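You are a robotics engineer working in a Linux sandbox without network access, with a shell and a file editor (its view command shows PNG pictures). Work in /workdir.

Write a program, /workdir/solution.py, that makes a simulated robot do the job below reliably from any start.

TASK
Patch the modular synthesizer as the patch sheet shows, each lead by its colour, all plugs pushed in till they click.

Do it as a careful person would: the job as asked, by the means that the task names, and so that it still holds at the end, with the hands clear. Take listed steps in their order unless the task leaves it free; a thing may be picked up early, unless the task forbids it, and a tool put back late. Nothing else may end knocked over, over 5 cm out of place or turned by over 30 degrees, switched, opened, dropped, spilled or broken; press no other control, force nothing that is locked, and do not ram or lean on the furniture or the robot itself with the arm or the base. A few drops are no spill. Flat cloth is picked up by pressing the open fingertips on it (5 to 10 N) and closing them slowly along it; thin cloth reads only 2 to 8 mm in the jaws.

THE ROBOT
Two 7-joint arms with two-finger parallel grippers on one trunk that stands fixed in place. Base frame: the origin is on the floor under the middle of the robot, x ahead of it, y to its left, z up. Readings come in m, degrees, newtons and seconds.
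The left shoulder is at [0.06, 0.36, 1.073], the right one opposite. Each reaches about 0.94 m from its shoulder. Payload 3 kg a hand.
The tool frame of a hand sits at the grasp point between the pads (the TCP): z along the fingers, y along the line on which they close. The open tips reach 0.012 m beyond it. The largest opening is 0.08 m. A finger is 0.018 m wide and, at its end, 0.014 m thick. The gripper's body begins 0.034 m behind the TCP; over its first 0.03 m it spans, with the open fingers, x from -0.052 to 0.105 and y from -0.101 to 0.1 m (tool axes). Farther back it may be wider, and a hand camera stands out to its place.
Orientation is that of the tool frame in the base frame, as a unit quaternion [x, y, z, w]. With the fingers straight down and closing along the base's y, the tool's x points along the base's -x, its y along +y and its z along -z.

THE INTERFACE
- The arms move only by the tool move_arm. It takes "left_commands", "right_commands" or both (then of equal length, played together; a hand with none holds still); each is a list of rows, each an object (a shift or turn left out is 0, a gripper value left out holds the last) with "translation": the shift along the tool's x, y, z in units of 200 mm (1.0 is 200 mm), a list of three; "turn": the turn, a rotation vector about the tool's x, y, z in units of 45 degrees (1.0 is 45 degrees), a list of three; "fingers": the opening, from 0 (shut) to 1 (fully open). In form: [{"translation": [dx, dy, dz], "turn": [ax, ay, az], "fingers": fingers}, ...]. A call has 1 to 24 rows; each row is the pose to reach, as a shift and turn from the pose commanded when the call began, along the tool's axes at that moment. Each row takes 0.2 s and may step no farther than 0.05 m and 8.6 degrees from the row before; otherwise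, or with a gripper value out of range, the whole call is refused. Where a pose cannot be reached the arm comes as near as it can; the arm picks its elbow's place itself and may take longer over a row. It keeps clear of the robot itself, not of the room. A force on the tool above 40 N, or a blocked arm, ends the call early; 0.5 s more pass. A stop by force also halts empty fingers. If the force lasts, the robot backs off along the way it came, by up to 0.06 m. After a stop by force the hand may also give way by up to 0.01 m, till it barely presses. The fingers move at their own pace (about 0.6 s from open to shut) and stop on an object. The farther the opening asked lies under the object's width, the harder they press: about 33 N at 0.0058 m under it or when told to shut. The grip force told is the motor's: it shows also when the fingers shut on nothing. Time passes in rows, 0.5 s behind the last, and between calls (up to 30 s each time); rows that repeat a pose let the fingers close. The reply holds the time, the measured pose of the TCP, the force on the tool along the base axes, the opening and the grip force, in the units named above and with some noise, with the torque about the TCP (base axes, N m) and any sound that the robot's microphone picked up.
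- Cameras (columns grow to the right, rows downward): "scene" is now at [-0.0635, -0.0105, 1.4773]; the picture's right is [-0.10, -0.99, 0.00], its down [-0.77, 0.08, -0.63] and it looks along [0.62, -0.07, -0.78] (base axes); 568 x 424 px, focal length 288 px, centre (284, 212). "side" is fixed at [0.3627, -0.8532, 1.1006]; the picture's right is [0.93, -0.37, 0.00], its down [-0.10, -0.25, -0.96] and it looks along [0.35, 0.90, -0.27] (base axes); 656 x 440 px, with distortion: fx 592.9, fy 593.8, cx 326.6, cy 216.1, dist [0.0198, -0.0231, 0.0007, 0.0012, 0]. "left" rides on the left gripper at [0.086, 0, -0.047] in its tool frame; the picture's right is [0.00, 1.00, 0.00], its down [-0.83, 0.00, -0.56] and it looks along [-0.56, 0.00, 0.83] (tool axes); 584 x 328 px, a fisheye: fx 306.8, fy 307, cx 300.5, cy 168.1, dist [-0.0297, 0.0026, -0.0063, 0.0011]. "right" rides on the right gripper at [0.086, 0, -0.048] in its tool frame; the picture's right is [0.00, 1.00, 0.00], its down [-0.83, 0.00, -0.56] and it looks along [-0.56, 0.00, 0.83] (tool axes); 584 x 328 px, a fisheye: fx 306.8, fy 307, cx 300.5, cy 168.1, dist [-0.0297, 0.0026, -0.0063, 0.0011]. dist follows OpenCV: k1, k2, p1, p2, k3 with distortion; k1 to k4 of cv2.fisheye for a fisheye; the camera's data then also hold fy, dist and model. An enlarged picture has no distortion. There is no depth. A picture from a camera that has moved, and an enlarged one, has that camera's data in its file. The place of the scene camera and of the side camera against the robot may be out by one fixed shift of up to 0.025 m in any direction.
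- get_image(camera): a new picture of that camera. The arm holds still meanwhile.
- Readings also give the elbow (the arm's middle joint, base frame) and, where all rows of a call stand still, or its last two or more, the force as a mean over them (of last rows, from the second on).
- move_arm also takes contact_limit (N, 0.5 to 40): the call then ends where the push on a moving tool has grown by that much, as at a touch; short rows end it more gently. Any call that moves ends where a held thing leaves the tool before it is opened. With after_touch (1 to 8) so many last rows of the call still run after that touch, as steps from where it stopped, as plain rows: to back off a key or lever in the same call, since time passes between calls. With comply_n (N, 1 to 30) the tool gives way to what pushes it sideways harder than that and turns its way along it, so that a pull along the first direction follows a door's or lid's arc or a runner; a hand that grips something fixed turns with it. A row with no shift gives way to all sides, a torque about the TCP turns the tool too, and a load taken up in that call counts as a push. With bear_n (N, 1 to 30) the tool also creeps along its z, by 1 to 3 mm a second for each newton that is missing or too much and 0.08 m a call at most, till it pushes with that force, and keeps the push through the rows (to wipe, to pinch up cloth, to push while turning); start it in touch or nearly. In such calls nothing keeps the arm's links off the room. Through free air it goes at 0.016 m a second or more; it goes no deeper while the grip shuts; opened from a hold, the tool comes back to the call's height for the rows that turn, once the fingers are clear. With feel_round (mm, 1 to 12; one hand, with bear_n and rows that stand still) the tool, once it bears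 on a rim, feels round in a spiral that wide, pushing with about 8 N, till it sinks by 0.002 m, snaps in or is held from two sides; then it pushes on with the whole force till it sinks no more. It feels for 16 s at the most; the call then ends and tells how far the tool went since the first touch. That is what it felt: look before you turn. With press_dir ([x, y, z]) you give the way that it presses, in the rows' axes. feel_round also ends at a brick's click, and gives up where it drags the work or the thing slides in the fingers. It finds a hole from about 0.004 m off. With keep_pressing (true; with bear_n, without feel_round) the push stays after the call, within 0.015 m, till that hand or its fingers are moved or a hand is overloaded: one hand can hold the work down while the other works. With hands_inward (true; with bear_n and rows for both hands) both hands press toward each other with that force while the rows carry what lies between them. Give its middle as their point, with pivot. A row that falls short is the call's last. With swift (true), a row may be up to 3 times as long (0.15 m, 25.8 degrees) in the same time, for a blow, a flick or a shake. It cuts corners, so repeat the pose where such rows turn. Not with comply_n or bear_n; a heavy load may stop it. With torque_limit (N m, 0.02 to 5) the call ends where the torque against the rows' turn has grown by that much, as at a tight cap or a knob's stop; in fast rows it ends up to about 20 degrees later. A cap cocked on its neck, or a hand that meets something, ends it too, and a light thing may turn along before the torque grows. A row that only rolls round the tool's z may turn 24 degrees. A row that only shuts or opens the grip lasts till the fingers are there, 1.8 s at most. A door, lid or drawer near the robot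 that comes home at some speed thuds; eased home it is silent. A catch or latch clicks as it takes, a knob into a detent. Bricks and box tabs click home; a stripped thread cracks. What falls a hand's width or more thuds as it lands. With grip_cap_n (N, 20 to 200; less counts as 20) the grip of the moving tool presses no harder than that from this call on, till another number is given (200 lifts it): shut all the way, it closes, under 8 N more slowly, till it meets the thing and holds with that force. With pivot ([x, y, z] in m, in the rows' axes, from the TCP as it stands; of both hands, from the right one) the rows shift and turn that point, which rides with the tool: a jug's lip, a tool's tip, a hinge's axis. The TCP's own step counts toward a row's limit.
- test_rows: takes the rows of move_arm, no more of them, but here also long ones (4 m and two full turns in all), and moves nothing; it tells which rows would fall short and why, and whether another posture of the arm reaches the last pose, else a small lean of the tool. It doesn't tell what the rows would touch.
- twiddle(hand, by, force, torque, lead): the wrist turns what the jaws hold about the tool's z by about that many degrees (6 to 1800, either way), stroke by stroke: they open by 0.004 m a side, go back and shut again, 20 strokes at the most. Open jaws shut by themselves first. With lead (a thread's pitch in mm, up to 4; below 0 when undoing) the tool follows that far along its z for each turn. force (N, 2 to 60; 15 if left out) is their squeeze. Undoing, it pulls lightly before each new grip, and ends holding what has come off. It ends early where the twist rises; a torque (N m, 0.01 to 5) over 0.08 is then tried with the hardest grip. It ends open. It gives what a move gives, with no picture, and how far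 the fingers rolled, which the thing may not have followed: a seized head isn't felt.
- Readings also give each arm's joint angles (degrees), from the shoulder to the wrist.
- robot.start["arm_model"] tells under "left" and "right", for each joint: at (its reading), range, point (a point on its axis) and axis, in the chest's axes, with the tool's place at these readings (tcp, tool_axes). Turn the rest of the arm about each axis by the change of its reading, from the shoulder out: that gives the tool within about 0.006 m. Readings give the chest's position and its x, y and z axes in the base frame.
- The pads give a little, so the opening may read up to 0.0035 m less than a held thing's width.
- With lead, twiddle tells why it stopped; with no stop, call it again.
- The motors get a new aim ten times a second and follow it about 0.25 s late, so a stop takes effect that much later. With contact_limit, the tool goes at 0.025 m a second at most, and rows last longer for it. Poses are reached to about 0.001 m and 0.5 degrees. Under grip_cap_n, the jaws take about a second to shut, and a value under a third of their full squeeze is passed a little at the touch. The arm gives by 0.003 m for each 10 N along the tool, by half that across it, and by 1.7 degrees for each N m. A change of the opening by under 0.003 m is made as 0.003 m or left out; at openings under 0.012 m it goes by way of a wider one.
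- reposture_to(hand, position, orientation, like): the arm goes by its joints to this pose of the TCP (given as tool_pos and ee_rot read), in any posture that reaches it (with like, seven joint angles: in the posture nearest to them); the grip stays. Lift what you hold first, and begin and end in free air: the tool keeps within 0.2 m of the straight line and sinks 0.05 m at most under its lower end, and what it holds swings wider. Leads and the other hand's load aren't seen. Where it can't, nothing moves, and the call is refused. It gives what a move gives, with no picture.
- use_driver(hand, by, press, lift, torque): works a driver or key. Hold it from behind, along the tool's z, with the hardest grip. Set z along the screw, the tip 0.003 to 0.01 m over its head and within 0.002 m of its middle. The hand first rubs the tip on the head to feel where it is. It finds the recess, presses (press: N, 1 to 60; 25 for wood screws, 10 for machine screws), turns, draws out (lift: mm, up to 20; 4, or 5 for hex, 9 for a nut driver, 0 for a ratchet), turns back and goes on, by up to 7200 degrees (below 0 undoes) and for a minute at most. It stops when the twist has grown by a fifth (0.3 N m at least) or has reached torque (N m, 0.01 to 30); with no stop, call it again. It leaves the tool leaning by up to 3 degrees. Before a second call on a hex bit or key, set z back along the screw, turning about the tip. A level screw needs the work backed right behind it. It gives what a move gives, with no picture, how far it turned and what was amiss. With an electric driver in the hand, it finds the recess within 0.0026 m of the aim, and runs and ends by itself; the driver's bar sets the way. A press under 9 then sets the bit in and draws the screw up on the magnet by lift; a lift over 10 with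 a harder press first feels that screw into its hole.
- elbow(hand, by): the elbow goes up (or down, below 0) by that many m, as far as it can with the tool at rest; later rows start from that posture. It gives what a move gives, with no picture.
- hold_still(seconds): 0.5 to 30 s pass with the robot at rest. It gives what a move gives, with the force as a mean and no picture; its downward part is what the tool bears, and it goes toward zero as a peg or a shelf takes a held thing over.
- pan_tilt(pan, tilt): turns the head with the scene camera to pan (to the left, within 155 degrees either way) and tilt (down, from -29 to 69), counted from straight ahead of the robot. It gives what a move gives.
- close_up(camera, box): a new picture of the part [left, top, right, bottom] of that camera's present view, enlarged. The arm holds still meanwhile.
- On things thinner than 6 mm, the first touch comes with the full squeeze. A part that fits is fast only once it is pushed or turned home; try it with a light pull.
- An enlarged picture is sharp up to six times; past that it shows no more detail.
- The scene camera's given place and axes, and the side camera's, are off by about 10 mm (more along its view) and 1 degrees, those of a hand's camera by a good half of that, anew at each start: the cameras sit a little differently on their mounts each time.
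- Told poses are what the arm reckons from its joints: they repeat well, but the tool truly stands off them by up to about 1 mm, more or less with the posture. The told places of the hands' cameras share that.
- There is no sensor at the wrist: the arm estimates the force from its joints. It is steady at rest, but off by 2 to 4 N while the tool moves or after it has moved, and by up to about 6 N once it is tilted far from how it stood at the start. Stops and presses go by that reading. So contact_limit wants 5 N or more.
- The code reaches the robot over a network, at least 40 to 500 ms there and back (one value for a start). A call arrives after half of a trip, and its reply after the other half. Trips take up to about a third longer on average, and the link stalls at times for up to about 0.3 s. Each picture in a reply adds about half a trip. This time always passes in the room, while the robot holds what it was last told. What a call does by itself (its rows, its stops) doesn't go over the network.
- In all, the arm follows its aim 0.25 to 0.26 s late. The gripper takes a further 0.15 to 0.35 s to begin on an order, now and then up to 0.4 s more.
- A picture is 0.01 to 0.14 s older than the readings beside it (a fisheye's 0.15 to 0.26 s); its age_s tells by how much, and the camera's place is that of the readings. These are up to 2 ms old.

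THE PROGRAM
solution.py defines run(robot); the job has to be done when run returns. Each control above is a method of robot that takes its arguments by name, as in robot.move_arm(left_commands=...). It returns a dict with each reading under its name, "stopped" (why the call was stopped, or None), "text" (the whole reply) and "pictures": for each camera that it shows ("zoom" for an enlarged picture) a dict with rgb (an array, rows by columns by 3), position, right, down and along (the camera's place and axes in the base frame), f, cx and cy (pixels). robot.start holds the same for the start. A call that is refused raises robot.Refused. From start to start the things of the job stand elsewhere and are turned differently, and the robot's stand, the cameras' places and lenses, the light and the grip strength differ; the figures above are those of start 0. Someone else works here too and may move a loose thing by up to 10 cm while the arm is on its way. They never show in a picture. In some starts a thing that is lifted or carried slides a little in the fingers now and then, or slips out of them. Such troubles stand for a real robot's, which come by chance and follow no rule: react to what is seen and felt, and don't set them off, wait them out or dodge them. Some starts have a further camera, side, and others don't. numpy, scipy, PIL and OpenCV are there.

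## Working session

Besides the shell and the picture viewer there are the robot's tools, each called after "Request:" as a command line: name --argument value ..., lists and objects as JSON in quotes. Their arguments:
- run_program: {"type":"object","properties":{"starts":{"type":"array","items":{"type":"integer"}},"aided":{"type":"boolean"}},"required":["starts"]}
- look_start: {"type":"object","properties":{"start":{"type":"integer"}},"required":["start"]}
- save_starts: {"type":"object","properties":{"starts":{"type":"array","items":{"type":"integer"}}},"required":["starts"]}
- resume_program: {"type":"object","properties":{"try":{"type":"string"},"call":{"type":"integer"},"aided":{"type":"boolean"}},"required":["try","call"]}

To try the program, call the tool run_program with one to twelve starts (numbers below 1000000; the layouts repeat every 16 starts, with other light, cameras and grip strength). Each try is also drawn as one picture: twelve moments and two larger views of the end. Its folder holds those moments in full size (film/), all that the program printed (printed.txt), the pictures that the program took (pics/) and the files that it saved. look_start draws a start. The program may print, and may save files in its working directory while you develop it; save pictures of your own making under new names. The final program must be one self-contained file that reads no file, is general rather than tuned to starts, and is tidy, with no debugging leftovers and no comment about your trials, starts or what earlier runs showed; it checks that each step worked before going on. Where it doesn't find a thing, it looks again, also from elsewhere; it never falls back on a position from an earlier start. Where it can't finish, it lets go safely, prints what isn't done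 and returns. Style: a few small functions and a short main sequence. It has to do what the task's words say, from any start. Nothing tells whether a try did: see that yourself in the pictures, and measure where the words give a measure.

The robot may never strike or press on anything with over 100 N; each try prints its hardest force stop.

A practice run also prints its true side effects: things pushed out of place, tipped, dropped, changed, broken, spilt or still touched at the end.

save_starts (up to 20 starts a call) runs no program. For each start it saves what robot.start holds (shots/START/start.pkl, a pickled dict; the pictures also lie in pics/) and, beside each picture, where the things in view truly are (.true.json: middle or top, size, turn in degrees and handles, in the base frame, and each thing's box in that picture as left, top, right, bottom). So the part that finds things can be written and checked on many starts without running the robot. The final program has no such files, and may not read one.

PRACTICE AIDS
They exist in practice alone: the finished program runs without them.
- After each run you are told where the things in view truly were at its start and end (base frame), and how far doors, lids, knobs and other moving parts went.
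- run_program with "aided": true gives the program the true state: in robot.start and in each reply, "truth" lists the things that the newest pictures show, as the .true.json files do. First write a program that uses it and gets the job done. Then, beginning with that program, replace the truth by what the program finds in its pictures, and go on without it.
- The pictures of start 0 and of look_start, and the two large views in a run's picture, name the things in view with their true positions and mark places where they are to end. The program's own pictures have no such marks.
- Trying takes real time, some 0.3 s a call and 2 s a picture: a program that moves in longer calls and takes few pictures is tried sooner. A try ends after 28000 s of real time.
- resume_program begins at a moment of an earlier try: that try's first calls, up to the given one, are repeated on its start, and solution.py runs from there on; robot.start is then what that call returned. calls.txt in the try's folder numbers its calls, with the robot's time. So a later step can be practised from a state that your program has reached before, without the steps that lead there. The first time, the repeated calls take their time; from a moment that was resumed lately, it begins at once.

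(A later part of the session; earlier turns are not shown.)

```bash
cd /workdir && cat p/a_base.py p/b_arm.py p/dbg.py; cat tr.sh lg.sh mk.sh
```

```text
"""Patches a modular synthesizer as its patch sheet shows.

Each plug is taken off the table, passed for a moment to the other hand so that
it can be gripped along the fingers, and then pushed into its jack.
Lengths are in metres and angles in degrees.
"""
from contextlib import suppress
from itertools import product

import cv2
import numpy as np
from scipy.optimize import least_squares
from scipy.spatial.transform import Rotation

# The synthesizer in its own frame: x to the right along the rows of jacks, y to
# the back, z up, origin on top of the first jack.
JACKS = {name: np.array([x, y, 0]) / 1000 for name, (x, y) in {
    'LFO SQUARE': (0, 0), 'LFO TRIANGLE': (0, -36), 'VCO PITCH': (48, 0),
    'VCO FM': (48, -36), 'VCO RAMP': (84, 0), 'VCO PULSE': (84, -36),
    'KEYS PITCH': (132, 0), 'KEYS GATE': (132, -36), 'FILTER IN': (175, 0),
    'FILTER CV': (175, -36), 'FILTER OUT': (211, 0), 'ENV OUT': (259, 0),
    'ENV GATE': (259, -36), 'VCA IN': (307, 0), 'VCA CV': (307, -36),
    'VCA OUT': (343, 0), 'MAIN IN': (381, 0), 'MAIN PHONES': (381, -36)}.items()}
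MODULE_EDGES = np.array([-25, 25, 107, 157, 229, 289, 361, 401]) / 1000
MODULE_IS_LIGHT = np.array([0, 1, 0, 1, 1, 0, 1, 0, 0])
CASE = np.array([[-0.038, -0.062, -0.054], [0.414, 0.072, 0.002]])
BENCH_HEIGHT = 0.74

# The sheet in its own frame: origin at its lower left corner, x to the right, y up its face.
SHEET_SIZE = np.array([0.40, 0.305])
DIAGRAM = {name: np.array([0.033, 0.188]) + place[:2] * [0.9, 1.125] for name, place in JACKS.items()}

# Hue, its tolerance, saturation and least brightness of the leads.
COLOURS = {'yellow': (47, 11, 0.75, 0.2), 'green': (134, 30, 0.55, 0.1), 'red': (1, 11, 0.7, 0.12),
           'blue': (223, 22, 0.67, 0.1), 'orange': (24, 11, 0.75, 0.25), 'purple': (269, 22, 0.53, 0.1),
           'pink': (330, 19, 0.35, 0.33)}

# A plug in its own frame: x along the pin, origin on the shoulder that seats on the jack.
PIN, BARREL, RELIEF, PLUG_RADIUS = 0.014, 0.024, 0.010, 0.0055
SEATED = 0.002  # a plug that has not clicked stands higher than this

# The hand camera in the tool frame.
LENS = np.array([0.086, 0, -0.047])
GAZE = np.array([-0.56, 0, 0.83])
UP = np.array([0, 0, 1.0])


class Trouble(Exception):
    """A step did not work; the plug has to be found again."""


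class OutOfReach(Trouble):
    """A plug does not show, or lies where no hand can take it."""


# ---------------------------------------------------------------- geometry

def unit(vector):
    return np.asarray(vector, float) / np.linalg.norm(vector)


def frame(angles):
    """Tool axes for (yaw, tilt, roll); all zero is fingers down, camera toward the robot."""
    yaw, tilt, roll = angles
    return Rotation.from_euler('ZYX', [yaw, 180 - tilt, roll], degrees=True).as_matrix()


class Pose:
    """A rigid frame; calling it takes its own points to the outer frame."""

    def __init__(self, origin, axes):
        self.origin, self.axes = np.asarray(origin, float), np.asarray(axes, float)

    @classmethod
    def level(cls, origin, heading):
        return cls(origin, Rotation.from_euler('z', heading, degrees=True).as_matrix())

    def __call__(self, points):
        return np.asarray(points) @ self.axes.T + self.origin

    def local(self, points):
        return (np.asarray(points) - self.origin) @ self.axes

    def nudged(self, shift, turn=(0, 0, 0)):
        """This frame shifted and turned (rotation vector, radians) along its own axes."""
        return Pose(self(shift), self.axes @ Rotation.from_rotvec(turn).as_matrix())

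    @property
    def heading(self):
        return np.degrees(np.arctan2(self.axes[1, 0], self.axes[0, 0]))


class View:
    """A picture (colours from 0 to 1) with the pose and the lens of its camera."""

    def __init__(self, rgb, pose, data):
        self.rgb, self.pose, self.data = rgb, pose, data

    @classmethod
    def of(cls, picture, gains=1):
        axes = np.stack([picture['right'], picture['down'], picture['along']], 1)
        return cls(np.float32(picture['rgb'] * (gains / 255)), Pose(picture['position'], axes), picture)

    def mounted(self, error):
        """The same view with the camera's told pose corrected by a shift and a turn."""
        return View(self.rgb, self.pose.nudged(error[:3], error[3:]), self.data)

    def project(self, points):
        """Pixel indices (column, row) of points in the base frame."""
        data, local = self.data, self.pose.local(points)
        if data.get('model') == 'fisheye':
            radius = np.hypot(local[..., 0], local[..., 1]) + 1e-12
            angle = np.arctan2(radius, local[..., 2])
            scale = angle * np.polyval([*data['dist'][::-1], 1], angle ** 2) / radius
        else:
            scale = 1 / np.maximum(local[..., 2], 1e-6)
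        focal = [data['f'], data.get('fy', data['f'])]
        return local[..., :2] * scale[..., None] * focal + [data['cx'] - 0.5, data['cy'] - 0.5]

    def sees(self, point, margin=0):
        pixel = self.project(point)
        return bool(np.all(pixel >= margin) and np.all(pixel < np.array(self.rgb.shape[1::-1]) - margin))

    def flatten(self, plane, low, high, step, image=None):
        """The picture as it lies on the xy plane of a pose: rows along y, columns along x."""
        xs, ys = (np.arange(a, b + step / 2, step) for a, b in zip(low, high))
        grid = np.stack(np.meshgrid(xs, ys, [0.0]), -1)[:, :, 0]
        return sample(self.rgb if image is None else image, self.project(plane(grid)))


def sample(image, pixels):
    return cv2.remap(image, pixels.astype(np.float32), None, cv2.INTER_LINEAR)


def grey(rgb):
    return cv2.cvtColor(rgb, cv2.COLOR_RGB2GRAY)


def best_match(image, template, method=cv2.TM_CCOEFF_NORMED):
    """Score and sub-pixel (column, row) of the template's best place."""
    scores = cv2.matchTemplate(image, template.astype(np.float32), method)
    _, score, _, (column, row) = cv2.minMaxLoc(scores[1:-1, 1:-1])
    near = scores[row:row + 3, column:column + 3]
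    offset = [(a - c) / min(2 * (a - 2 * b + c), -1e-6) for a, b, c in (near[1], near[:, 1])]
    return score, np.array([column + 1, row + 1]) + np.clip(offset, -1, 1)


def find_panel(view):
    """Score and rough pose of the synthesizer, by its light and dark modules."""
    step, low, high = 0.003, np.array([-0.5, -0.3]), np.array([0.5, 0.3])
    corner = CASE[0, :2] - [0, 0.02]
    xs, ys = np.arange(corner[0], CASE[1, 0], step), np.arange(corner[1], 0.03, step)
    template = np.outer(ys > -0.057, MODULE_IS_LIGHT[np.searchsorted(MODULE_EDGES, xs)])
    found = []
    for heading in range(-130, -49, 2):
        plane = Pose.level([0.75, 0, BENCH_HEIGHT - CASE[0, 2]], heading)
        score, place = best_match(grey(view.flatten(plane, low, high, step)), template)
        found.append((score, plane.nudged([*(low + place * step - corner), 0])))
    return max(found, key=lambda item: item[0])


# ---------------------------------------------------------------- the arms

HOME_JOINTS = [5, -15, 0, 135, 0, 60, 5]
SIDEWAYS_JOINTS = [10, 35, 0, 108, 100, 80, -145]


class Arm:
    """One arm with its camera. `position` and `angles` are the pose last commanded."""

    def __init__(self, robot, name, readings):
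        self.robot, self.name, self.reply = robot, name, readings
        self.side = 1 if name == 'left' else -1
        self.shoulder = np.array([0.06, 0.36 * self.side, 1.073])
        self.home = np.array([0.48, 0.3 * self.side, 1.06])
        self.mount, self.gains, self.angles = np.zeros(6), 1, np.zeros(3)
        self.misses, self.clicked = [], False
        self.adopt_measured()
        self.first_view = View.of(robot.start['pictures'][name])
        camera = self.first_view.pose
        self.camera = Pose(self.tool.local(camera.origin), self.tool.axes.T @ camera.axes)
        self.lens = self.camera.origin

    @property
    def tool(self):
        return Pose(self.reply[self.name + '_tool_pos'],
                    Rotation.from_quat(self.reply[self.name + '_ee_rot']).as_matrix())

    @property
    def width(self):
        return self.reply[self.name + '_width']

    @property
    def force(self):
        return np.array(self.reply[self.name + '_contact_force'])

    def adopt_measured(self):
        turn = Rotation.from_matrix(self.tool.axes @ frame([0, 0, 0]))
        angles = turn.as_euler('ZYX', degrees=True) * [1, -1, -1]
        if abs(self.angles[1]) > 85:
            angles = self.angles.copy()
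        angles[0] += 360 * np.round((self.angles[0] - angles[0]) / 360)
        self.position, self.angles = self.tool.origin, angles

    def path(self, stops, step, pivot):
        """Poses, one per row, through the stops; `pivot` (tool frame) goes straight."""
        position, angles, poses = self.position, self.angles, []
        for goal, goal_angles in stops:
            goal_angles = angles if goal_angles is None else np.array(goal_angles, float)
            start, end = position + frame(angles) @ pivot, goal + frame(goal_angles) @ pivot
            count = max(1, np.linalg.norm(goal - position) / step, np.linalg.norm(goal_angles - angles) / 7.5)
            for part in np.linspace(0, 1, int(np.ceil(count)) + 1)[1:]:
                between = angles + (goal_angles - angles) * part
                poses.append((start + (end - start) * part - frame(between) @ pivot, between))
            position, angles = np.array(goal, float), goal_angles
        return poses

    def rows(self, poses, **extra):
        axes = frame(self.angles)
        return [{'translation': (axes.T @ (position - self.position) / 0.2).tolist(),
                 'turn': (Rotation.from_matrix(axes.T @ frame(angles)).as_rotvec(degrees=True) / 45).tolist(),
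                 **extra} for position, angles in poses]

    def follow(self, stops, step=0.04, pause=0, opening=None, pivot=np.zeros(3), pressing=False, **options):
        """Moves through (position, angles) stops; False if the arm was stopped or fell short."""
        poses = self.path(stops, step, pivot)
        poses += poses[-1:] * pause
        extra = {} if opening is None else {'fingers': opening / 0.08}
        for first in range(0, len(poses), 24):
            batch = poses[first:first + 24]
            self.reply.update(self.robot.move_arm(**{self.name + '_commands': self.rows(batch, **extra)}, **options))
            self.position, self.angles = batch[-1]
            self.clicked |= 'snap' in self.reply['text']
            lag = np.linalg.norm(self.tool.origin - self.position)
            twist = np.degrees(Rotation.from_matrix(self.tool.axes.T @ frame(self.angles)).magnitude())
            short = 'out of reach' in self.reply['text'] or lag > (0.03 if pressing else 0.01) or twist > 4
            if short or self.reply['stopped']:
                self.adopt_measured()
                return False
            if not pressing:
                self.position = self.position + (0.6 if lag < 0.002 else 1) * (self.tool.origin - self.position)
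        return True

    def move(self, position, angles=None, **options):
        return self.follow([(np.asarray(position, float), angles)], **options)

    def grip(self, opening):
        self.move(self.position, opening=opening, pressing=True)
        return self.width

    def look(self):
        picture = self.robot.get_image(camera=self.name)['pictures'][self.name]
        return View.of(picture, self.gains).mounted(self.mount)

    def zoom(self, point, half):
        """An enlarged picture, `half` pixels of the whole view to each side of a point."""
        camera = Pose(self.tool(self.camera.origin), self.tool.axes @ self.camera.axes)
        whole = View(self.first_view.rgb, camera, self.first_view.data).mounted(self.mount)
        middle = np.clip(whole.project(point), half, np.array(whole.rgb.shape[1::-1]) - half).astype(int)
        reply = self.robot.close_up(camera=self.name, box=np.r_[middle - half, middle + half].tolist())
        return View.of(reply['pictures']['zoom'], self.gains).mounted(self.mount)

    def aim(self, point, angles, distance):
        """Puts the point in the middle of the camera's view, if the arm reaches there with ease."""
        position = point - frame(angles) @ (LENS + distance * GAZE)
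        return self.stretch(position, angles) < 0.685 and self.move(position, angles, pause=2)

    def stretch(self, position, angles):
        """How far the wrist would be from the shoulder; the arm is straight at 0.72."""
        fingers = frame(angles)[:, 2]
        arm = position - 0.21 * fingers - self.shoulder
        return np.hypot(arm @ fingers, np.linalg.norm(np.cross(arm, fingers)) - 0.088)

    def reaches(self, stops):
        """Whether the arm can go through the stops from where it is."""
        poses = self.path(stops, 0.2, np.zeros(3))
        picked = poses[:-1][::max(1, len(poses) // 8)] + poses[-1:]
        return 'every row is in reach' in self.robot.test_rows(**{self.name + '_commands': self.rows(picked)})['text']

    def reposture(self, position, angles, joints):
        """Goes by the joints, so that the elbow stays in; only for an empty hand in free air."""
        self.reply.update(self.robot.reposture_to(hand=self.name, position=np.asarray(position).tolist(), like=joints,
                                                  orientation=Rotation.from_matrix(frame(angles)).as_quat().tolist()))
        self.position, self.angles = np.array(position, float), np.array(angles, float)
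        if self.reply['stopped'] or np.linalg.norm(self.tool.origin - position) > 0.003:
            self.adopt_measured()

    def park(self):
        """Goes up and out of the other arm's way."""
        if np.linalg.norm(self.position - self.home) < 0.01:
            return
        if self.position[2] < 0.98:
            self.move([*self.position[:2], 1.0])
        if abs(self.angles[1]) > 50:
            self.reposture(self.home, [0, 0, 0], HOME_JOINTS)
        else:
            self.move(self.home, [0, 0, 0], step=0.048)

    def withdraw(self, stops):
        """Goes gently with an empty hand; where a lead hangs on it, goes back and twists out of it."""
        start = self.position
        for turn in (50, -50, 80, -80):
            if self.follow(stops, contact_limit=9) or not self.reply['stopped']:
                return
            back = start + 0.06 * UP
            self.follow([(back, self.angles + [turn * self.side, 0, 0]), (back, self.angles)], opening=0.08)
        raise Trouble('a lead hangs on the hand')


_log=open('log.txt','w')
def log(*a):
    print(*a,file=_log,flush=True)
def _brief(r, n):
    extra=[l for l in r['text'].split('\n') if not l.startswith(('left_','right_','chest','head','time','left joints','right joints'))]
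    return '%s t=%.1f at %s F %s w %s q %s el %s %s'%(n,r['time'],r[n+'_tool_pos'],r[n+'_contact_force'],r[n+'_width'],np.round(r[n+'_joint angles']).astype(int).tolist(),np.round(r[n+'_elbow'],2).tolist(),extra or '')
_follow=Arm.follow
def _f(self,*a,**k):
    ok=_follow(self,*a,**k); log('   ','ok ' if ok else 'BAD',_brief(self.reply,self.name),np.round(self.angles).tolist()); return ok
Arm.follow=_f
np.set_printoptions(precision=4,suppress=True,linewidth=200)
LIMIT=7
PEEK=()
_count=[0]
def _save(kind,im):
    _count[0]+=1
    cv2.imwrite('d%03d_%s.jpg'%(_count[0],kind),np.uint8(np.clip(im,0,1)*255)[...,::-1])
def overlay(views,plug):
    ims=[]
    for i,view in enumerate(views):
        im=view.rgb.copy(); pts,n,parts=outline(view,plug,7)
        for q in view.project(plug(pts))+i*plug.out*view.data['f']/view.pose.local(plug.origin)[2]:
            cv2.circle(im,(int(round(q[0]*16)),int(round(q[1]*16))),14,(0,1,1),-1,cv2.LINE_8,4)
        ims.append(cv2.resize(im,(480,480),interpolation=cv2.INTER_AREA))
    return np.hstack(ims)
def dump(kind,views,*rest):
    import pickle
    plain=lambda o:(o.origin,o.axes) if isinstance(o,Pose) else o
    pickle.dump(([(np.uint8(np.clip(v.rgb,0,1)*255),plain(v.pose),{k:x for k,x in v.data.items() if k!='rgb'}) for v in views],[plain(r) for r in rest]),open('k%03d_%s.pkl'%(_count[0]+1,kind),'wb'))
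def show(kind,views,plug,*info):
    _save(kind+'2'*(len(views)>1),overlay(views,plug))
    log('show',_count[0],kind,*[np.round(i,4 if np.ndim(i)==0 and i<0.02 else 3 if np.max(np.abs(i))<2 else 1) for i in info])
def _scene(bench,kind,centre,hw,hh):
    r=bench.hands[0].robot
    v=View.of(r.start['pictures']['scene']); q=v.project(bench.panel(centre)); s=v.data['f']/288
    box=[max(0,int(q[0]-hw*s)),max(0,int(q[1]-hh*s)),int(q[0]+hw*s),int(q[1]+hh*s)]
    _save(kind,r.close_up(camera='scene',box=box)['pictures']['zoom']['rgb']/255); log('scene',_count[0],kind)
def peek(bench,kind,force=False):
    if force or kind in PEEK:
        _scene(bench,kind,[0.19,-0.1,0.06],130,90)
def snapshot(bench):
    for h in bench.hands: h.park()
    _scene(bench,'snap',[0.19,-0.06,0],115,65)
RESUME=None
def keep(bench):
    P=lambda p:(p.origin.tolist(),p.axes.tolist())
    log('state',repr(dict(panel=P(bench.panel),sheet=P(bench.sheet),patch=bench.patch,seated=bench.seated,
        hands=[(h.mount.tolist(),np.ravel(h.gains).tolist(),[m.tolist() for m in h.misses]) for h in bench.hands])))
def start(robot):
    if not RESUME:
        bench=Bench(robot); survey(bench); return bench
    pics={n:robot.get_image(camera=n)['pictures'][n] for n in ('left','right','scene')}
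    robot.start.update(robot.hold_still(seconds=0.5)); robot.start['pictures']=pics
    bench=Bench(robot); bench.panel=Pose(*RESUME['panel']); bench.sheet=Pose(*RESUME['sheet']); bench.patch=RESUME['patch']; bench.seated=RESUME['seated']
    for h,(m,g,mi) in zip(bench.hands,RESUME['hands']):
        h.mount=np.array(m); h.gains=np.array(g); h.misses=[np.array(x) for x in mi]
    return bench
# troubles and oddities only
for r in "$@"; do echo "######## $r"; python3 - runs/$r/log.txt <<'PY'
import sys,re
L=open(sys.argv[1]).read().split('\n'); blocks=[]
for l in L:
    if l.startswith('====='): blocks.append([l])
    elif blocks: blocks[-1].append(l)
for b in blocks:
    n=lambda k:sum(l.startswith(k) for l in b)
    tr=[l for l in b if l.startswith('TROUBLE')]; bad=[l for l in b if l.startswith('    BAD')]
    sc=[l.split()[1] for l in b if l.startswith('scene') and 'trouble' in l]
    gaps=[l.split()[1] for l in b if l.startswith('gap')]
    jk=[l for l in b if l.startswith('jack') and 'False' in l]
    gr=[l.split()[1] for l in b if l.startswith('grasp')]
    if tr or bad or n('poke')>2 or n('push')>1 or n('search')>1 or jk or n('note'):
        print(b[0][6:],'| search',n('search'),'grasp',*gr,'poke',n('poke'),'push',n('push'),'gap',*gaps,'bad',len(bad),'hidden'*len(jk),*[l for l in b if l.startswith('note')],*[t[8:].upper() for t in tr],*sc)
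print(len(blocks),'attempts')
PY
done
# condensed log
for r in "$@"; do echo "######## $r"; grep -v '^    ok\|^scene\|^show.*pick\|^\[\|^search\|^grasp\|^short\|^spot\|^calib\|^seated' runs/$r/log.txt | cut -c1-150 | awk '!(/^show/ && prev ~ /^poke/) {print} {prev=$0}'; done
cd /workdir; cat p/a_base.py p/a_vis.py p/a_wplug.py p/b_arm.py p/c_job.py p/dbg.py "$@" > solution.py; python3 -m py_compile solution.py; date
```

```bash
cd /workdir && sed -n 296,372p p/c_job.py; cat p/a_wplug.py
```

```text
        hand.move(bench.panel([x, y, 0.22]), bench.facing(0, 3), opening=0, pause=1)
        view = hand.look()
        score, seen = find_panel(view)
        if score > 0.6 and apart(seen, bench.panel) > 0.018:
            track_panel(bench)
        dump('search', [view], colour, bench.panel, bench.sheet, dict(bench.seated))
        plugs = bench.loose_plugs(view, colour)
        log('search', colour, [(round(float(s), 2), bench.panel.local(p.origin).round(3).tolist(), round(p.heading)) for s, p in plugs[:4]])
        if plugs and plugs[0][0] > 0.72:
            bench.litter = bench.clutter(view, set(COLOURS) - {colour})
            yield view, [plug for score, plug in plugs[:2] if score > max(0.72, plugs[0][0] - 0.15)]


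def measure_lying(views, colour, guess):
    """A lying plug's pose and the quality of the fit; its squarish barrel may lie on a corner."""
    def expected(plug):
        return [(plug([-0.012, 0, 0])[2] - guess([-0.012, 0, 0])[2]) / 0.006, plug.axes[2, 0] / 0.15, plug.axes[2, 1]]

    fits = [fit_plug(views, colour, guess.nudged([0, 0, 0], [roll, 0, 0]), expected) for roll in (0, 0.6)]
    return max(fits, key=lambda fit: fit[1])


def look_closely(bench, hand, colour, plug, position, angles):
    """The plug's pose from two views on the way down to it, and the last view."""
    views = []
    for height, aside in ((0.13, 0.04), (0.07, 0)):
        above = position + height * UP + aside * frame(angles)[:, 1] * np.sign(frame(angles)[:, 1] @ (hand.shoulder - position))
        if not hand.move(above, angles, opening=0.02, pause=2):
            raise OutOfReach('the way to the plug is blocked')
        views.append(hand.zoom(plug([-0.01, 0, 0]), 75))
        if len(views) == 1:
            plug = next((seen for _, seen in bench.loose_plugs(views[0], colour)
                         if np.linalg.norm(seen.origin - plug.origin) < 0.03), plug)
        plug, quality = measure_lying(views, colour, plug)
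        show('pick', views[-1:], plug, quality, bench.panel.local(plug.origin), plug.heading, plug.axes[2])
    dump('pick', views, colour, bench.panel, bench.sheet, dict(bench.seated), plug)
    if quality < 0.35:
        raise OutOfReach('the plug is not where it was seen')
    return plug, views[1]


def take(bench, hand, plug, position, angles):
    """Takes a plug by its barrel, pin toward the camera; gives its pose in the tool frame."""
    hand.follow([(position + 0.07 * UP, angles), (position + 0.014 * UP, angles)], step=0.03, pause=1)
    if not hand.move(position, step=0.004, contact_limit=8):
        hand.move(hand.position + 0.0015 * UP)
    log('short by', hand.tool.origin[2] - position[2])
    if hand.tool.origin[2] - position[2] > 0.0065:
        raise Trouble('the fingers landed on something')
    hand.grip(0)
    check_hold(hand)
    pin = hand.tool.axes.T @ plug.axes[:, 0]
    return in_fingers(hand.tool.local(plug.origin), np.degrees(np.arctan2(pin[0], pin[2])))


def pick_up(bench, colour, name, near):
    """Finds and takes a loose plug of the colour for a jack; gives the hand and the plug's pose in it."""
    for view, plugs in search(bench, colour, near):
        hand = None
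        try:
            hand, plug, position, angles = choose_grasp(bench, bench.hands, view, plugs, name)
            bench.other(hand).park()
            plug, view = look_closely(bench, hand, colour, plug, position, angles)
            return hand, take(bench, *choose_grasp(bench, [hand], view, [plug], name))
        except OutOfReach as trouble:
            log('note', trouble)
            if hand:
                hand.park()
    raise OutOfReach(f'no loose {colour} plug can be taken')


# ---------------------------------------------------------------- regripping

def regrip(bench, hand, colour, held, station):
    """Lets the other hand hold the pin while this one takes the barrel along its fingers."""
    helper, rise = bench.other(hand), 15
    angles = bench.facing(90 * hand.side, lean_of(held) - 90 - rise)


def ring(x, radius, squareness=2.0):
    turn = np.linspace(0, 2 * np.pi, 24, endpoint=False)
    round_ = np.stack([np.cos(turn), np.sin(turn)], 1)
    return np.c_[np.full(24, x), radius * round_ / np.linalg.norm(round_, squareness, 1, True)]


# Corners of the plug's convex parts: barrel, strain relief and pin.
PLUG_PARTS = [np.vstack([ring(0, PLUG_RADIUS, 3.5), ring(-BARREL, PLUG_RADIUS, 3.5)]),
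              np.vstack([ring(-BARREL, 0.0036), ring(-BARREL - RELIEF, 0.0025)]),
              np.vstack([ring(0, 0.00175), ring(PIN - 0.002, 0.00175), ring(PIN, 0.001)])]


def spot_plugs(view, tints, plane, low, high):
    """Scores and rough poses of plug-shaped patches of colour that lie on a level plane."""
    step, headings = 0.0012, np.arange(0, 360, 10)
    flat = view.flatten(plane, low, high, step, tints)
    left, top, width, height = cv2.boundingRect(cv2.erode(np.uint8(flat > 0.5), np.ones((4, 4))))
    if width == 0:
        return []
    flat = np.pad(flat, 45)[top:top + height + 90, left:left + width + 90]
    x, y = np.meshgrid(*[np.arange(-40, 41) * step] * 2)
    scores = []
    for heading in np.radians(headings):
        along, across = x * np.cos(heading) + y * np.sin(heading), np.abs(y * np.cos(heading) - x * np.sin(heading))
        zones = [(0.9, (np.abs(along) < 0.011) & (across < 0.0048)),
                 (0.25, (np.abs(along + 0.024) < 0.011) & (across < 0.002)),
                 (-0.8, (np.abs(along) < 0.02) & (np.abs(across - 0.0105) < 0.002)),
                 (-0.3, (np.abs(along - 0.021) < 0.005) & (across < 0.005))]
        scores.append(cv2.filter2D(flat, -1, np.float32(sum(gain * zone / zone.sum() for gain, zone in zones))))
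    best, found = np.max(scores, 0), []
    while best.max() > 0.55 and len(found) < 4:
        row, column = np.unravel_index(best.argmax(), best.shape)
        heading = headings[np.argmax([score[row, column] for score in scores])]
        middle = plane([*(low + step * (np.array([column + left, row + top]) - 45)), 0])
        found.append((best.max(), Pose.level(middle, plane.heading + heading).nudged([BARREL / 2, 0, 0])))
        rear = np.array([column, row]) - 22 * np.array([np.cos(np.radians(heading)), np.sin(np.radians(heading))])
        cv2.line(best, (int(column), int(row)), rear.astype(int).tolist(), 0, 14)
        cv2.circle(best, (int(column), int(row)), 10, 0, -1)
    return found


def outline(view, plug, spacing):
    """Points of the plug on its outline, their outward directions in the picture, and their parts."""
    hulls, found = [], []
    for corners in PLUG_PARTS:
        pixels = view.project(plug(corners))
        order = cv2.convexHull(np.float32(pixels), returnPoints=False)[:, 0]
        sides = np.roll(pixels[order], -1, 0) - pixels[order]
        lengths = np.linalg.norm(sides, axis=1) + 1e-9
        hulls.append((corners[order], pixels[order], sides[:, ::-1] * [1, -1] / lengths[:, None], lengths))
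    for part, (corners, _, normals, lengths) in enumerate(hulls):
        place = np.interp(np.arange(0, lengths.sum(), spacing), np.r_[0, np.cumsum(lengths)], range(len(lengths) + 1))
        side, share = place.astype(int), place[:, None] % 1
        points = corners[side] * (1 - share) + np.roll(corners, -1, 0)[side] * share
        pixels = view.project(plug(points))
        outside = np.all([((pixels[:, None] - rim) * outward).sum(2).max(1) > 1.5
                          for other, (_, rim, outward, _) in enumerate(hulls) if other != part], 0)
        found.append((points[outside], normals[side][outside], np.full(outside.sum(), part)))
    return [np.concatenate(items) for items in zip(*found)]


def find_edges(view, tints, pixels, normals, coloured, reach):
    """How far along each normal the plug's edge lies, and how clearly it shows (0 to 1)."""
    steps, gap = np.arange(-reach - 3, reach + 3.1, 0.25), 12
    lines = pixels[:, None] + normals[:, None] * steps[:, None]
    rgb, inside = cv2.GaussianBlur(sample(view.rgb, lines), (13, 1), 3), sample(tints, lines)
    contrast = np.linalg.norm(np.gradient(rgb, axis=1), axis=2)[:, gap:-gap] * 4
    before, after = inside[:, :-2 * gap], inside[:, 2 * gap:]
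    fitting = np.where(coloured[:, None], before - after > 0.35, before < 0.5)
    evidence = contrast * fitting * (1 - 0.6 * (steps[gap:-gap] / reach) ** 2)
    in_view = np.all((pixels > 4) & (pixels < np.array(view.rgb.shape[1::-1]) - 5), 1)
    return steps[gap + evidence.argmax(1)], np.clip(evidence.max(1) / 0.03, 0, 1) * in_view


def fit_plug(views, colour, plug, expected, shows=lambda points, eye: 1):
    """The pose that fits the plug's outline to the views, and the least share of an outline that fits.

    `expected(pose)` gives the errors of what is known beforehand, in standard deviations, and
    `shows(points, eye)` tells which points are not hidden. A second view may be a little out.
    """
    tints, out = [tint(view.rgb, colour) for view in views], np.zeros(2)
    for reach in (0.005, 0.003, 0.002, 0.0013, 0.0008, 0.0005):
        measured = []
        for index, (view, image) in enumerate(zip(views, tints)):
            scale = view.data['f'] / view.pose.local(plug.origin)[2]
            points, normals, parts = outline(view, plug, 0.0004 * scale)
            pixels = view.project(plug(points)) + index * out * scale
            offsets, clear = find_edges(view, image, pixels, normals, parts < 2, max(2, reach * scale))
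            matters = np.array([1, 0.6, 0.7 if reach < 0.002 else 0])[parts] * np.where(points[:, 0] > PIN - 0.001, 2, 1)
            measured.append((view, points, normals, (pixels * normals).sum(1) + offsets, scale, clear,
                             matters * shows(plug(points), view.pose.origin)))

        def gaps(pose, shift):
            return [((view.project(pose(points)) * normals).sum(1) - edge) / scale + index * normals @ shift
                    for index, (view, points, normals, edge, scale, _, _) in enumerate(measured)]

        def errors(x):
            pose, slack = plug.nudged(x[:3], x[3:6]), reach / 3
            soft = [np.arcsinh(gap / slack) / (1 + (gap / slack) ** 2) ** 0.125 * clear * matters * 12 * reach ** 0.45
                    for gap, (*_, clear, matters) in zip(gaps(pose, x[6:]), measured)]
            return np.concatenate([*soft, expected(pose), x[6:] / 0.0005])

        x = least_squares(errors, np.r_[np.zeros(6), out], x_scale=np.repeat([0.001, 0.05, 0.001], [3, 3, 2]), max_nfev=8).x
        plug, out = plug.nudged(x[:3], x[3:6]), x[6:]
    plug.out = out
    return plug, min(np.average(np.exp(-(gap / 0.0003) ** 2) * (clear > 0.3), weights=matters + 1e-6)
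                     for gap, (*_, clear, matters) in zip(gaps(plug, out), measured))
```

```bash
cd /workdir && sh tr.sh 019_start18 019_start20 019_start22 019_start24 019_start29 019_start30 019_start23 019_start26 019_start27 019_start31 | cut -c1-330
```

```text
######## 019_start18
pink MAIN IN 0 42.8 | search 1 grasp 9.8 10.4 poke 2 push 2 gap 4.1 -0.7 bad 0 
yellow VCO PITCH 0 199.2 | search 1 grasp 3.1 4.3 poke 4 push 1 gap -1.2 bad 0 
yellow KEYS PITCH 0 288.7 | search 1 grasp 3.3 0.9 poke 4 push 1 gap -0.8 bad 0 
red VCO RAMP 0 366.5 | search 1 grasp 2.2 7.3 poke 2 push 2 gap 3.7 -1.6 bad 0 
orange VCA IN 0 520.2 | search 1 grasp 5.5 6.9 poke 2 push 2 gap 4.3 -0.3 bad 0 
orange FILTER OUT 0 608.5 | search 1 grasp 5.5 3.5 poke 2 push 2 gap 3.3 -1.1 bad 0 
purple ENV OUT 0 780.9 | search 1 grasp 7.7 4.4 poke 2 push 2 gap 3.1 -1.7 bad 0 
green KEYS GATE 0 942.5 | search 1 grasp 1.1 2.8 poke 2 push 2 gap 3.3 -1.1 bad 0 
review all 0 0 | search 0 grasp poke 29 push 0 gap bad 0 hiddenhidden note high KEYS PITCH 0.006 note sweep (0, 1) 0.0
yellow KEYS PITCH 0 1347.9 | search 4 grasp poke 0 push 0 gap bad 1  note tracked 0.0021 [4, 1] 0.21 note there is no way to take the plug note tracked 0.0026 [4, 1] 0.7 NO LOOSE YELLOW PLUG CAN BE TAKEN 127
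yellow VCO PITCH 1 1440.1 | search 0 grasp poke 0 push 0 gap bad 1  note tracked 0.0052 [4, 1] 0.74 THE PLUG DID NOT GET THERE 132
yellow KEYS PITCH 0 1498.2 | search 4 grasp 0.5 1.1 1.5 poke 0 push 0 gap bad 0  note the plug is not where it was seen note the plug is not where it was seen note the plug is not where it was seen note tracked 0.0005 [4, 1] 0.25 NO LOOSE YELLOW PLUG CAN BE TAKEN 143
yellow KEYS PITCH 0 1653.1 | search 4 grasp 0.5 0.5 1.5 poke 0 push 0 gap bad 0  note the plug is not where it was seen note the plug is not where it was seen note the plug is not where it was seen note tracked 0.0043 [4, 1] 0.66 NO LOOSE YELLOW PLUG CAN BE TAKEN 159
yellow VCO PITCH 1 1736.0 | search 0 grasp poke 2 push 3 gap 1.4 1.5 1.6 bad 0 
yellow KEYS PITCH 0 1831.4 | search 4 grasp 0.5 1.8 0.9 poke 0 push 0 gap bad 0  note the plug is not where it was seen note the plug is not where it was seen note the plug is not where it was seen note tracked 0.0004 [3, 1] 0.82 NO LOOSE YELLOW PLUG CAN BE TAKEN 177
23 attempts
######## 019_start20
pink MAIN IN 0 41.9 | search 1 grasp 0.9 2.8 poke 2 push 2 gap 3.8 -1.0 bad 0 
pink VCA OUT 0 126.2 | search 1 grasp 3.9 0.3 poke 2 push 2 gap 4.6 -0.8 bad 0 
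red FILTER IN 0 434.1 | search 1 grasp 48.2 46.7 poke 0 push 0 gap bad 0  note tracked 0.0006 [5, 5] 0.27 THE LEAD HAS TO GO OVER TO THE OTHER HAND 35
red FILTER IN 0 526.8 | search 1 grasp 48.7 46.9 poke 0 push 0 gap bad 0  note tracked 0.0002 [5, 5] 0.41 THE LEAD HAS TO GO OVER TO THE OTHER HAND 42
red FILTER IN 0 622.0 | search 1 grasp 48.3 46.7 poke 0 push 0 gap bad 0  note tracked 0.0002 [5, 5] 0.26 THE LEAD HAS TO GO OVER TO THE OTHER HAND 49
red FILTER IN 0 718.1 | search 1 grasp 48.3 46.7 poke 0 push 0 gap bad 5  note tracked 0.0004 [5, 5] 0.48 THE LEAD HAS TO GO OVER TO THE OTHER HAND 56
red FILTER IN 0 820.3 | search 1 grasp 48.6 46.7 poke 0 push 0 gap bad 4  THE LEAD HAS TO GO OVER TO THE OTHER HAND 63
purple VCA CV 0 1119.7 | search 1 grasp 1.0 1.2 poke 4 push 1 gap -0.2 bad 0 
purple ENV OUT 0 1201.6 | search 1 grasp 1.9 1.4 poke 3 push 2 gap 4.1 -0.2 bad 0 
green ENV GATE 0 1284.7 | search 1 grasp 2.7 3.9 poke 3 push 1 gap -0.5 bad 0 
green KEYS GATE 0 1366.7 | search 1 grasp 3.0 2.5 poke 2 push 2 gap 6.3 -1.1 bad 0 
red FILTER IN 0 1638.7 | search 1 grasp 48.5 46.7 poke 0 push 0 gap bad 0  note tracked 0.0005 [3, 1] 0.31 THE LEAD HAS TO GO OVER TO THE OTHER HAND 130
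red FILTER IN 0 1737.5 | search 1 grasp 48.5 46.7 poke 0 push 0 gap bad 0  note tracked 0.0004 [3, 1] 0.14 THE LEAD HAS TO GO OVER TO THE OTHER HAND 137
red FILTER IN 0 1836.1 | search 1 grasp 48.4 46.7 poke 0 push 0 gap bad 0  note tracked 0.0005 [3, 1] 0.14 THE LEAD HAS TO GO OVER TO THE OTHER HAND 144
red FILTER IN 0 1932.7 | search 1 grasp 48.6 46.7 poke 0 push 0 gap bad 0  note tracked 0.0005 [3, 1] 0.17 THE LEAD HAS TO GO OVER TO THE OTHER HAND 151
red FILTER IN 0 2029.9 | search 1 grasp 48.4 46.7 poke 0 push 0 gap bad 0  note tracked 0.0004 [3, 1] 0.07 THE LEAD HAS TO GO OVER TO THE OTHER HAND 158
25 attempts
######## 019_start22
yellow VCO PITCH 0 190.9 | search 1 grasp 3.8 6.1 poke 2 push 2 gap 4.4 -0.7 bad 0 
yellow KEYS PITCH 0 277.5 | search 1 grasp 9.6 6.3 poke 4 push 4 gap 5.1 1.8 1.9 -0.3 bad 0  note sweep (0, 1) 0.0
red VCO RAMP 0 385.2 | search 1 grasp 15.5 21.7 poke 3 push 2 gap 4.2 -0.4 bad 0 
red FILTER IN 0 470.3 | search 1 grasp 48.4 46.4 poke 0 push 0 gap bad 0  note tracked 0.0006 [5, 5] 0.29 THE LEAD HAS TO GO OVER TO THE OTHER HAND 42
red FILTER IN 0 562.1 | search 1 grasp 47.5 46.0 poke 0 push 0 gap bad 0  note tracked 0.0001 [5, 5] 0.32 THE LEAD HAS TO GO OVER TO THE OTHER HAND 49
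red FILTER IN 0 656.1 | search 1 grasp 47.5 46.0 poke 0 push 0 gap bad 0  note tracked 0.0006 [5, 5] 0.29 THE LEAD HAS TO GO OVER TO THE OTHER HAND 56
red FILTER IN 0 751.9 | search 1 grasp 47.5 46.0 poke 0 push 0 gap bad 4  note tracked 0.0007 [5, 5] 0.31 THE LEAD HAS TO GO OVER TO THE OTHER HAND 63
red FILTER IN 0 852.0 | search 1 grasp 47.5 46.0 poke 0 push 0 gap bad 4  THE LEAD HAS TO GO OVER TO THE OTHER HAND 70
purple ENV OUT 0 1224.5 | search 1 grasp 1.5 1.0 poke 2 push 2 gap 3.8 -0.0 bad 0 
green ENV GATE 0 1305.7 | search 1 grasp 5.5 33.5 poke 0 push 0 gap bad 0  note tracked 0.0006 [5, 2] 0.36 THE PLUG IS NOT IN THE FINGERS 98
blue FILTER CV 0 1611.4 | search 1 grasp 4.6 4.7 poke 2 push 2 gap 5.1 -0.5 bad 0 
red FILTER IN 0 1723.9 | search 1 grasp 47.5 46.0 poke 0 push 0 gap bad 0  note tracked 0.001 [3, 1] 0.25 THE LEAD HAS TO GO OVER TO THE OTHER HAND 142
red FILTER IN 0 1821.8 | search 1 grasp 47.5 46.0 poke 0 push 0 gap bad 0  note tracked 0.0006 [3, 1] 0.3 THE LEAD HAS TO GO OVER TO THE OTHER HAND 149
red FILTER IN 0 1919.7 | search 1 grasp 47.5 46.0 poke 0 push 0 gap bad 0  note tracked 0.0008 [3, 1] 0.36 THE LEAD HAS TO GO OVER TO THE OTHER HAND 156
red FILTER IN 0 2016.6 | search 1 grasp 47.5 46.0 poke 0 push 0 gap bad 0  note tracked 0.0008 [3, 1] 0.19 THE LEAD HAS TO GO OVER TO THE OTHER HAND 163
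red FILTER IN 0 2116.3 | search 1 grasp 47.5 46.0 poke 0 push 0 gap bad 0  note tracked 0.0006 [3, 1] 0.21 THE LEAD HAS TO GO OVER TO THE OTHER HAND 170
26 attempts
######## 019_start24
pink MAIN IN 0 38.2 | search 1 grasp 7.7 7.5 poke 2 push 2 gap 5.3 -0.9 bad 0 
pink VCA OUT 0 120.6 | search 1 grasp 12.8 5.6 poke 3 push 2 gap 6.3 0.2 bad 0 
orange VCA IN 0 499.0 | search 1 grasp 6.4 7.4 poke 2 push 2 gap 5.4 -0.9 bad 0 
orange FILTER OUT 0 585.4 | search 1 grasp 49.2 47.7 poke 0 push 0 gap bad 0  note tracked 0.0023 [5, 4] 0.53 THE LEAD HAS TO GO OVER TO THE OTHER HAND 49
orange FILTER OUT 0 685.5 | search 1 grasp 49.1 47.7 poke 0 push 0 gap bad 0  note tracked 0.0009 [5, 4] 0.26 THE LEAD HAS TO GO OVER TO THE OTHER HAND 56
orange FILTER OUT 0 788.7 | search 1 grasp 49.2 47.7 poke 0 push 0 gap bad 0  note tracked 0.0016 [5, 4] 0.48 THE LEAD HAS TO GO OVER TO THE OTHER HAND 63
orange FILTER OUT 0 891.9 | search 1 grasp 49.1 47.7 poke 0 push 0 gap bad 0  note tracked 0.0018 [5, 4] 0.33 THE LEAD HAS TO GO OVER TO THE OTHER HAND 70
orange FILTER OUT 0 994.6 | search 1 grasp 48.9 47.7 poke 0 push 0 gap bad 0  note tracked 0.0016 [5, 4] 0.4 THE LEAD HAS TO GO OVER TO THE OTHER HAND 77
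purple VCA CV 0 1097.6 | search 1 grasp 8.8 9.8 poke 0 push 0 gap bad 2  note tracked 0.0023 [5, 4] 0.47 THE PLUG DID NOT GET THERE 84
purple ENV OUT 0 1309.6 | search 1 grasp 48.7 49.0 poke 0 push 0 gap bad 0  note tracked 0.0015 [5, 3] 0.47 THE LEAD HAS TO GO OVER TO THE OTHER HAND 99
purple ENV OUT 0 1399.9 | search 1 grasp 49.0 49.5 poke 0 push 0 gap bad 0  note tracked 0.0014 [5, 3] 0.68 THE LEAD HAS TO GO OVER TO THE OTHER HAND 105
purple ENV OUT 0 1489.7 | search 1 grasp 49.4 49.7 poke 0 push 0 gap bad 0  note tracked 0.0013 [5, 3] 0.4 THE LEAD HAS TO GO OVER TO THE OTHER HAND 111
purple ENV OUT 0 1580.5 | search 1 grasp 49.1 49.9 poke 0 push 0 gap bad 0  note tracked 0.0015 [5, 3] 0.59 THE LEAD HAS TO GO OVER TO THE OTHER HAND 117
green ENV GATE 0 1671.2 | search 1 grasp 6.9 7.5 poke 0 push 0 gap bad 0  note tracked 0.0011 [5, 3] 0.74 THE OTHER HAND MISSED THE PIN 124
orange FILTER OUT 0 2153.1 | search 1 grasp 49.0 47.7 poke 0 push 0 gap bad 0  note tracked 0.0015 [3, 2] 0.54 THE LEAD HAS TO GO OVER TO THE OTHER HAND 171
orange FILTER OUT 0 2268.6 | search 1 grasp 48.7 47.7 poke 0 push 0 gap bad 0  note tracked 0.0013 [3, 2] 0.26 THE LEAD HAS TO GO OVER TO THE OTHER HAND 179
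orange FILTER OUT 0 2384.9 | search 1 grasp 48.9 47.7 poke 0 push 0 gap bad 0  note tracked 0.0022 [3, 2] 0.47 THE LEAD HAS TO GO OVER TO THE OTHER HAND 187
orange FILTER OUT 0 2502.7 | search 1 grasp 48.6 47.7 poke 0 push 0 gap bad 0  note tracked 0.0017 [3, 2] 0.55 THE LEAD HAS TO GO OVER TO THE OTHER HAND 195
orange FILTER OUT 0 2619.9 | search 1 grasp 49.1 47.7 poke 0 push 0 gap bad 0  note tracked 0.002 [3, 2] 0.5 THE LEAD HAS TO GO OVER TO THE OTHER HAND 203
purple ENV OUT 0 2736.3 | search 1 grasp 48.6 49.0 poke 0 push 0 gap bad 0  note tracked 0.0026 [3, 2] 0.6 THE LEAD HAS TO GO OVER TO THE OTHER HAND 211
purple ENV OUT 0 2828.1 | search 1 grasp 49.1 49.5 poke 0 push 0 gap bad 0  note tracked 0.0012 [3, 2] 0.36 THE LEAD HAS TO GO OVER TO THE OTHER HAND 217
purple ENV OUT 0 2919.7 | search 1 grasp 49.4 49.9 poke 0 push 0 gap bad 0  note tracked 0.0022 [3, 2] 0.59 THE LEAD HAS TO GO OVER TO THE OTHER HAND 223
purple ENV OUT 0 3012.6 | search 1 grasp 49.2 49.5 poke 0 push 0 gap bad 1  note tracked 0.0016 [3, 2] 0.84 THE LEAD HAS TO GO OVER TO THE OTHER HAND 229
purple ENV OUT 0 3105.7 | search 1 grasp 49.2 49.6 poke 0 push 0 gap bad 0  note tracked 0.0007 [3, 2] 0.23 THE LEAD HAS TO GO OVER TO THE OTHER HAND 235
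35 attempts
######## 019_start29
yellow VCO PITCH 0 187.4 | search 1 grasp 1.2 1.7 poke 2 push 2 gap 3.7 -1.3 bad 0 
yellow KEYS PITCH 0 271.1 | search 1 grasp 2.2 1.6 poke 4 push 1 gap -0.5 bad 0 
red VCO RAMP 0 349.5 | search 1 grasp 6.8 8.8 poke 8 push 7 gap 2.1 1.9 1.9 2.1 1.8 1.8 -1.0 bad 0  note sweep (0, 1) 37.5 note sweep (np.float64(1.0), 0) -30.0
green KEYS GATE 0 953.3 | search 1 grasp 48.6 46.8 poke 0 push 0 gap bad 0  note tracked 0.0001 [4, 1] 0.15 THE LEAD HAS TO GO OVER TO THE OTHER HAND 84
green KEYS GATE 0 1050.3 | search 1 grasp 47.6 46.1 poke 0 push 0 gap bad 0  note tracked 0.0004 [4, 1] 0.14 THE LEAD HAS TO GO OVER TO THE OTHER HAND 91
green KEYS GATE 0 1151.0 | search 1 grasp 47.6 46.1 poke 0 push 0 gap bad 0  note tracked 0.0007 [4, 1] 0.31 THE LEAD HAS TO GO OVER TO THE OTHER HAND 98
green KEYS GATE 0 1250.3 | search 1 grasp 47.6 46.1 poke 0 push 0 gap bad 0  note tracked 0.0022 [4, 1] 0.76 THE LEAD HAS TO GO OVER TO THE OTHER HAND 105
green KEYS GATE 0 1349.6 | search 1 grasp 47.6 46.1 poke 0 push 0 gap bad 0  note tracked 0.002 [4, 1] 0.67 THE LEAD HAS TO GO OVER TO THE OTHER HAND 112
green KEYS GATE 0 1653.6 | search 1 grasp 47.6 46.1 poke 0 push 0 gap bad 0  note tracked 0.0008 [3, 1] 0.29 THE LEAD HAS TO GO OVER TO THE OTHER HAND 143
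green KEYS GATE 0 1753.6 | search 1 grasp 47.6 46.1 poke 0 push 0 gap bad 0  note tracked 0.001 [3, 1] 0.47 THE LEAD HAS TO GO OVER TO THE OTHER HAND 150
green KEYS GATE 0 1853.5 | search 1 grasp 47.6 46.1 poke 0 push 0 gap bad 0  note tracked 0.0021 [3, 1] 0.36 THE LEAD HAS TO GO OVER TO THE OTHER HAND 157
green KEYS GATE 0 1954.3 | search 1 grasp 47.6 46.1 poke 0 push 0 gap bad 0  note tracked 0.0022 [3, 1] 0.44 THE LEAD HAS TO GO OVER TO THE OTHER HAND 164
green KEYS GATE 0 2054.8 | search 1 grasp 47.6 46.1 poke 0 push 0 gap bad 0  note tracked 0.002 [3, 1] 0.33 THE LEAD HAS TO GO OVER TO THE OTHER HAND 171
25 attempts
######## 019_start30
red FILTER IN 0 436.4 | search 1 grasp 46.5 45.7 poke 0 push 0 gap bad 0  note tracked 0.0008 [5, 5] 0.35 THE LEAD HAS TO GO OVER TO THE OTHER HAND 33
red FILTER IN 0 531.4 | search 1 grasp 46.3 45.7 poke 0 push 0 gap bad 0  note tracked 0.0006 [5, 5] 0.43 THE LEAD HAS TO GO OVER TO THE OTHER HAND 40
red FILTER IN 0 629.2 | search 1 grasp 47.2 45.7 poke 0 push 0 gap bad 0  note tracked 0.001 [5, 5] 1.46 THE LEAD HAS TO GO OVER TO THE OTHER HAND 47
red FILTER IN 0 726.5 | search 1 grasp 47.5 45.7 poke 0 push 0 gap bad 0  note tracked 0.0017 [5, 5] 0.73 THE LEAD HAS TO GO OVER TO THE OTHER HAND 54
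red FILTER IN 0 826.9 | search 1 grasp 46.3 45.7 poke 0 push 0 gap bad 5  note tracked 0.0019 [5, 5] 0.55 THE LEAD HAS TO GO OVER TO THE OTHER HAND 61
orange VCA IN 0 929.9 | search 1 grasp 5.4 27.5 poke 0 push 0 gap bad 3 
11 attempts
######## 019_start23
red FILTER IN 0 414.1 | search 1 grasp 3.2 2.5 poke 2 push 2 gap 4.6 -0.9 bad 0 
orange VCA IN 0 493.7 | search 1 grasp 7.5 9.4 poke 4 push 2 gap 4.5 -0.4 bad 0 
15 attempts
######## 019_start26
pink MAIN IN 0 45.9 | search 1 grasp 7.2 8.4 poke 2 push 2 gap 4.8 -0.8 bad 0 
pink VCA OUT 0 135.7 | search 1 grasp 2.7 2.2 poke 3 push 2 gap 5.3 -0.6 bad 0 
red VCO RAMP 0 391.2 | search 1 grasp 2.9 5.7 poke 3 push 2 gap 5.1 -0.4 bad 0 
orange VCA IN 0 566.5 | search 1 grasp 3.6 9.6 poke 2 push 2 gap 3.5 -0.8 bad 0 
orange FILTER OUT 0 661.7 | search 1 grasp 7.2 7.1 poke 4 push 2 gap 3.6 -1.1 bad 0 
purple VCA CV 0 760.0 | search 1 grasp 3.9 4.3 poke 2 push 2 gap 5.6 -1.1 bad 0 
purple ENV OUT 0 854.2 | search 1 grasp 6.8 4.4 poke 3 push 2 gap 5.5 -1.1 bad 0 
green ENV GATE 0 947.0 | search 1 grasp 7.4 8.8 poke 2 push 2 gap 5.5 -0.9 bad 0 
green KEYS GATE 0 1038.5 | search 1 grasp 1.9 1.5 poke 2 push 3 gap 2.1 2.3 0.6 bad 0 
blue LFO TRIANGLE 0 1140.1 | search 1 grasp 4.3 5.5 poke 2 push 2 gap 5.1 -0.3 bad 0 
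15 attempts
######## 019_start27
pink VCA OUT 0 135.0 | search 1 grasp 7.2 8.7 poke 2 push 1 gap -0.6 bad 0 hidden
blue FILTER CV 0 1163.5 | search 1 grasp 2.1 1.6 poke 2 push 2 gap 5.1 -1.8 bad 0 
15 attempts
######## 019_start31
green KEYS GATE 0 902.3 | search 1 grasp 6.6 4.8 poke 4 push 4 gap 2.0 1.9 2.3 -0.6 bad 0  note sweep (0, 1) 0.0
15 attempts
```

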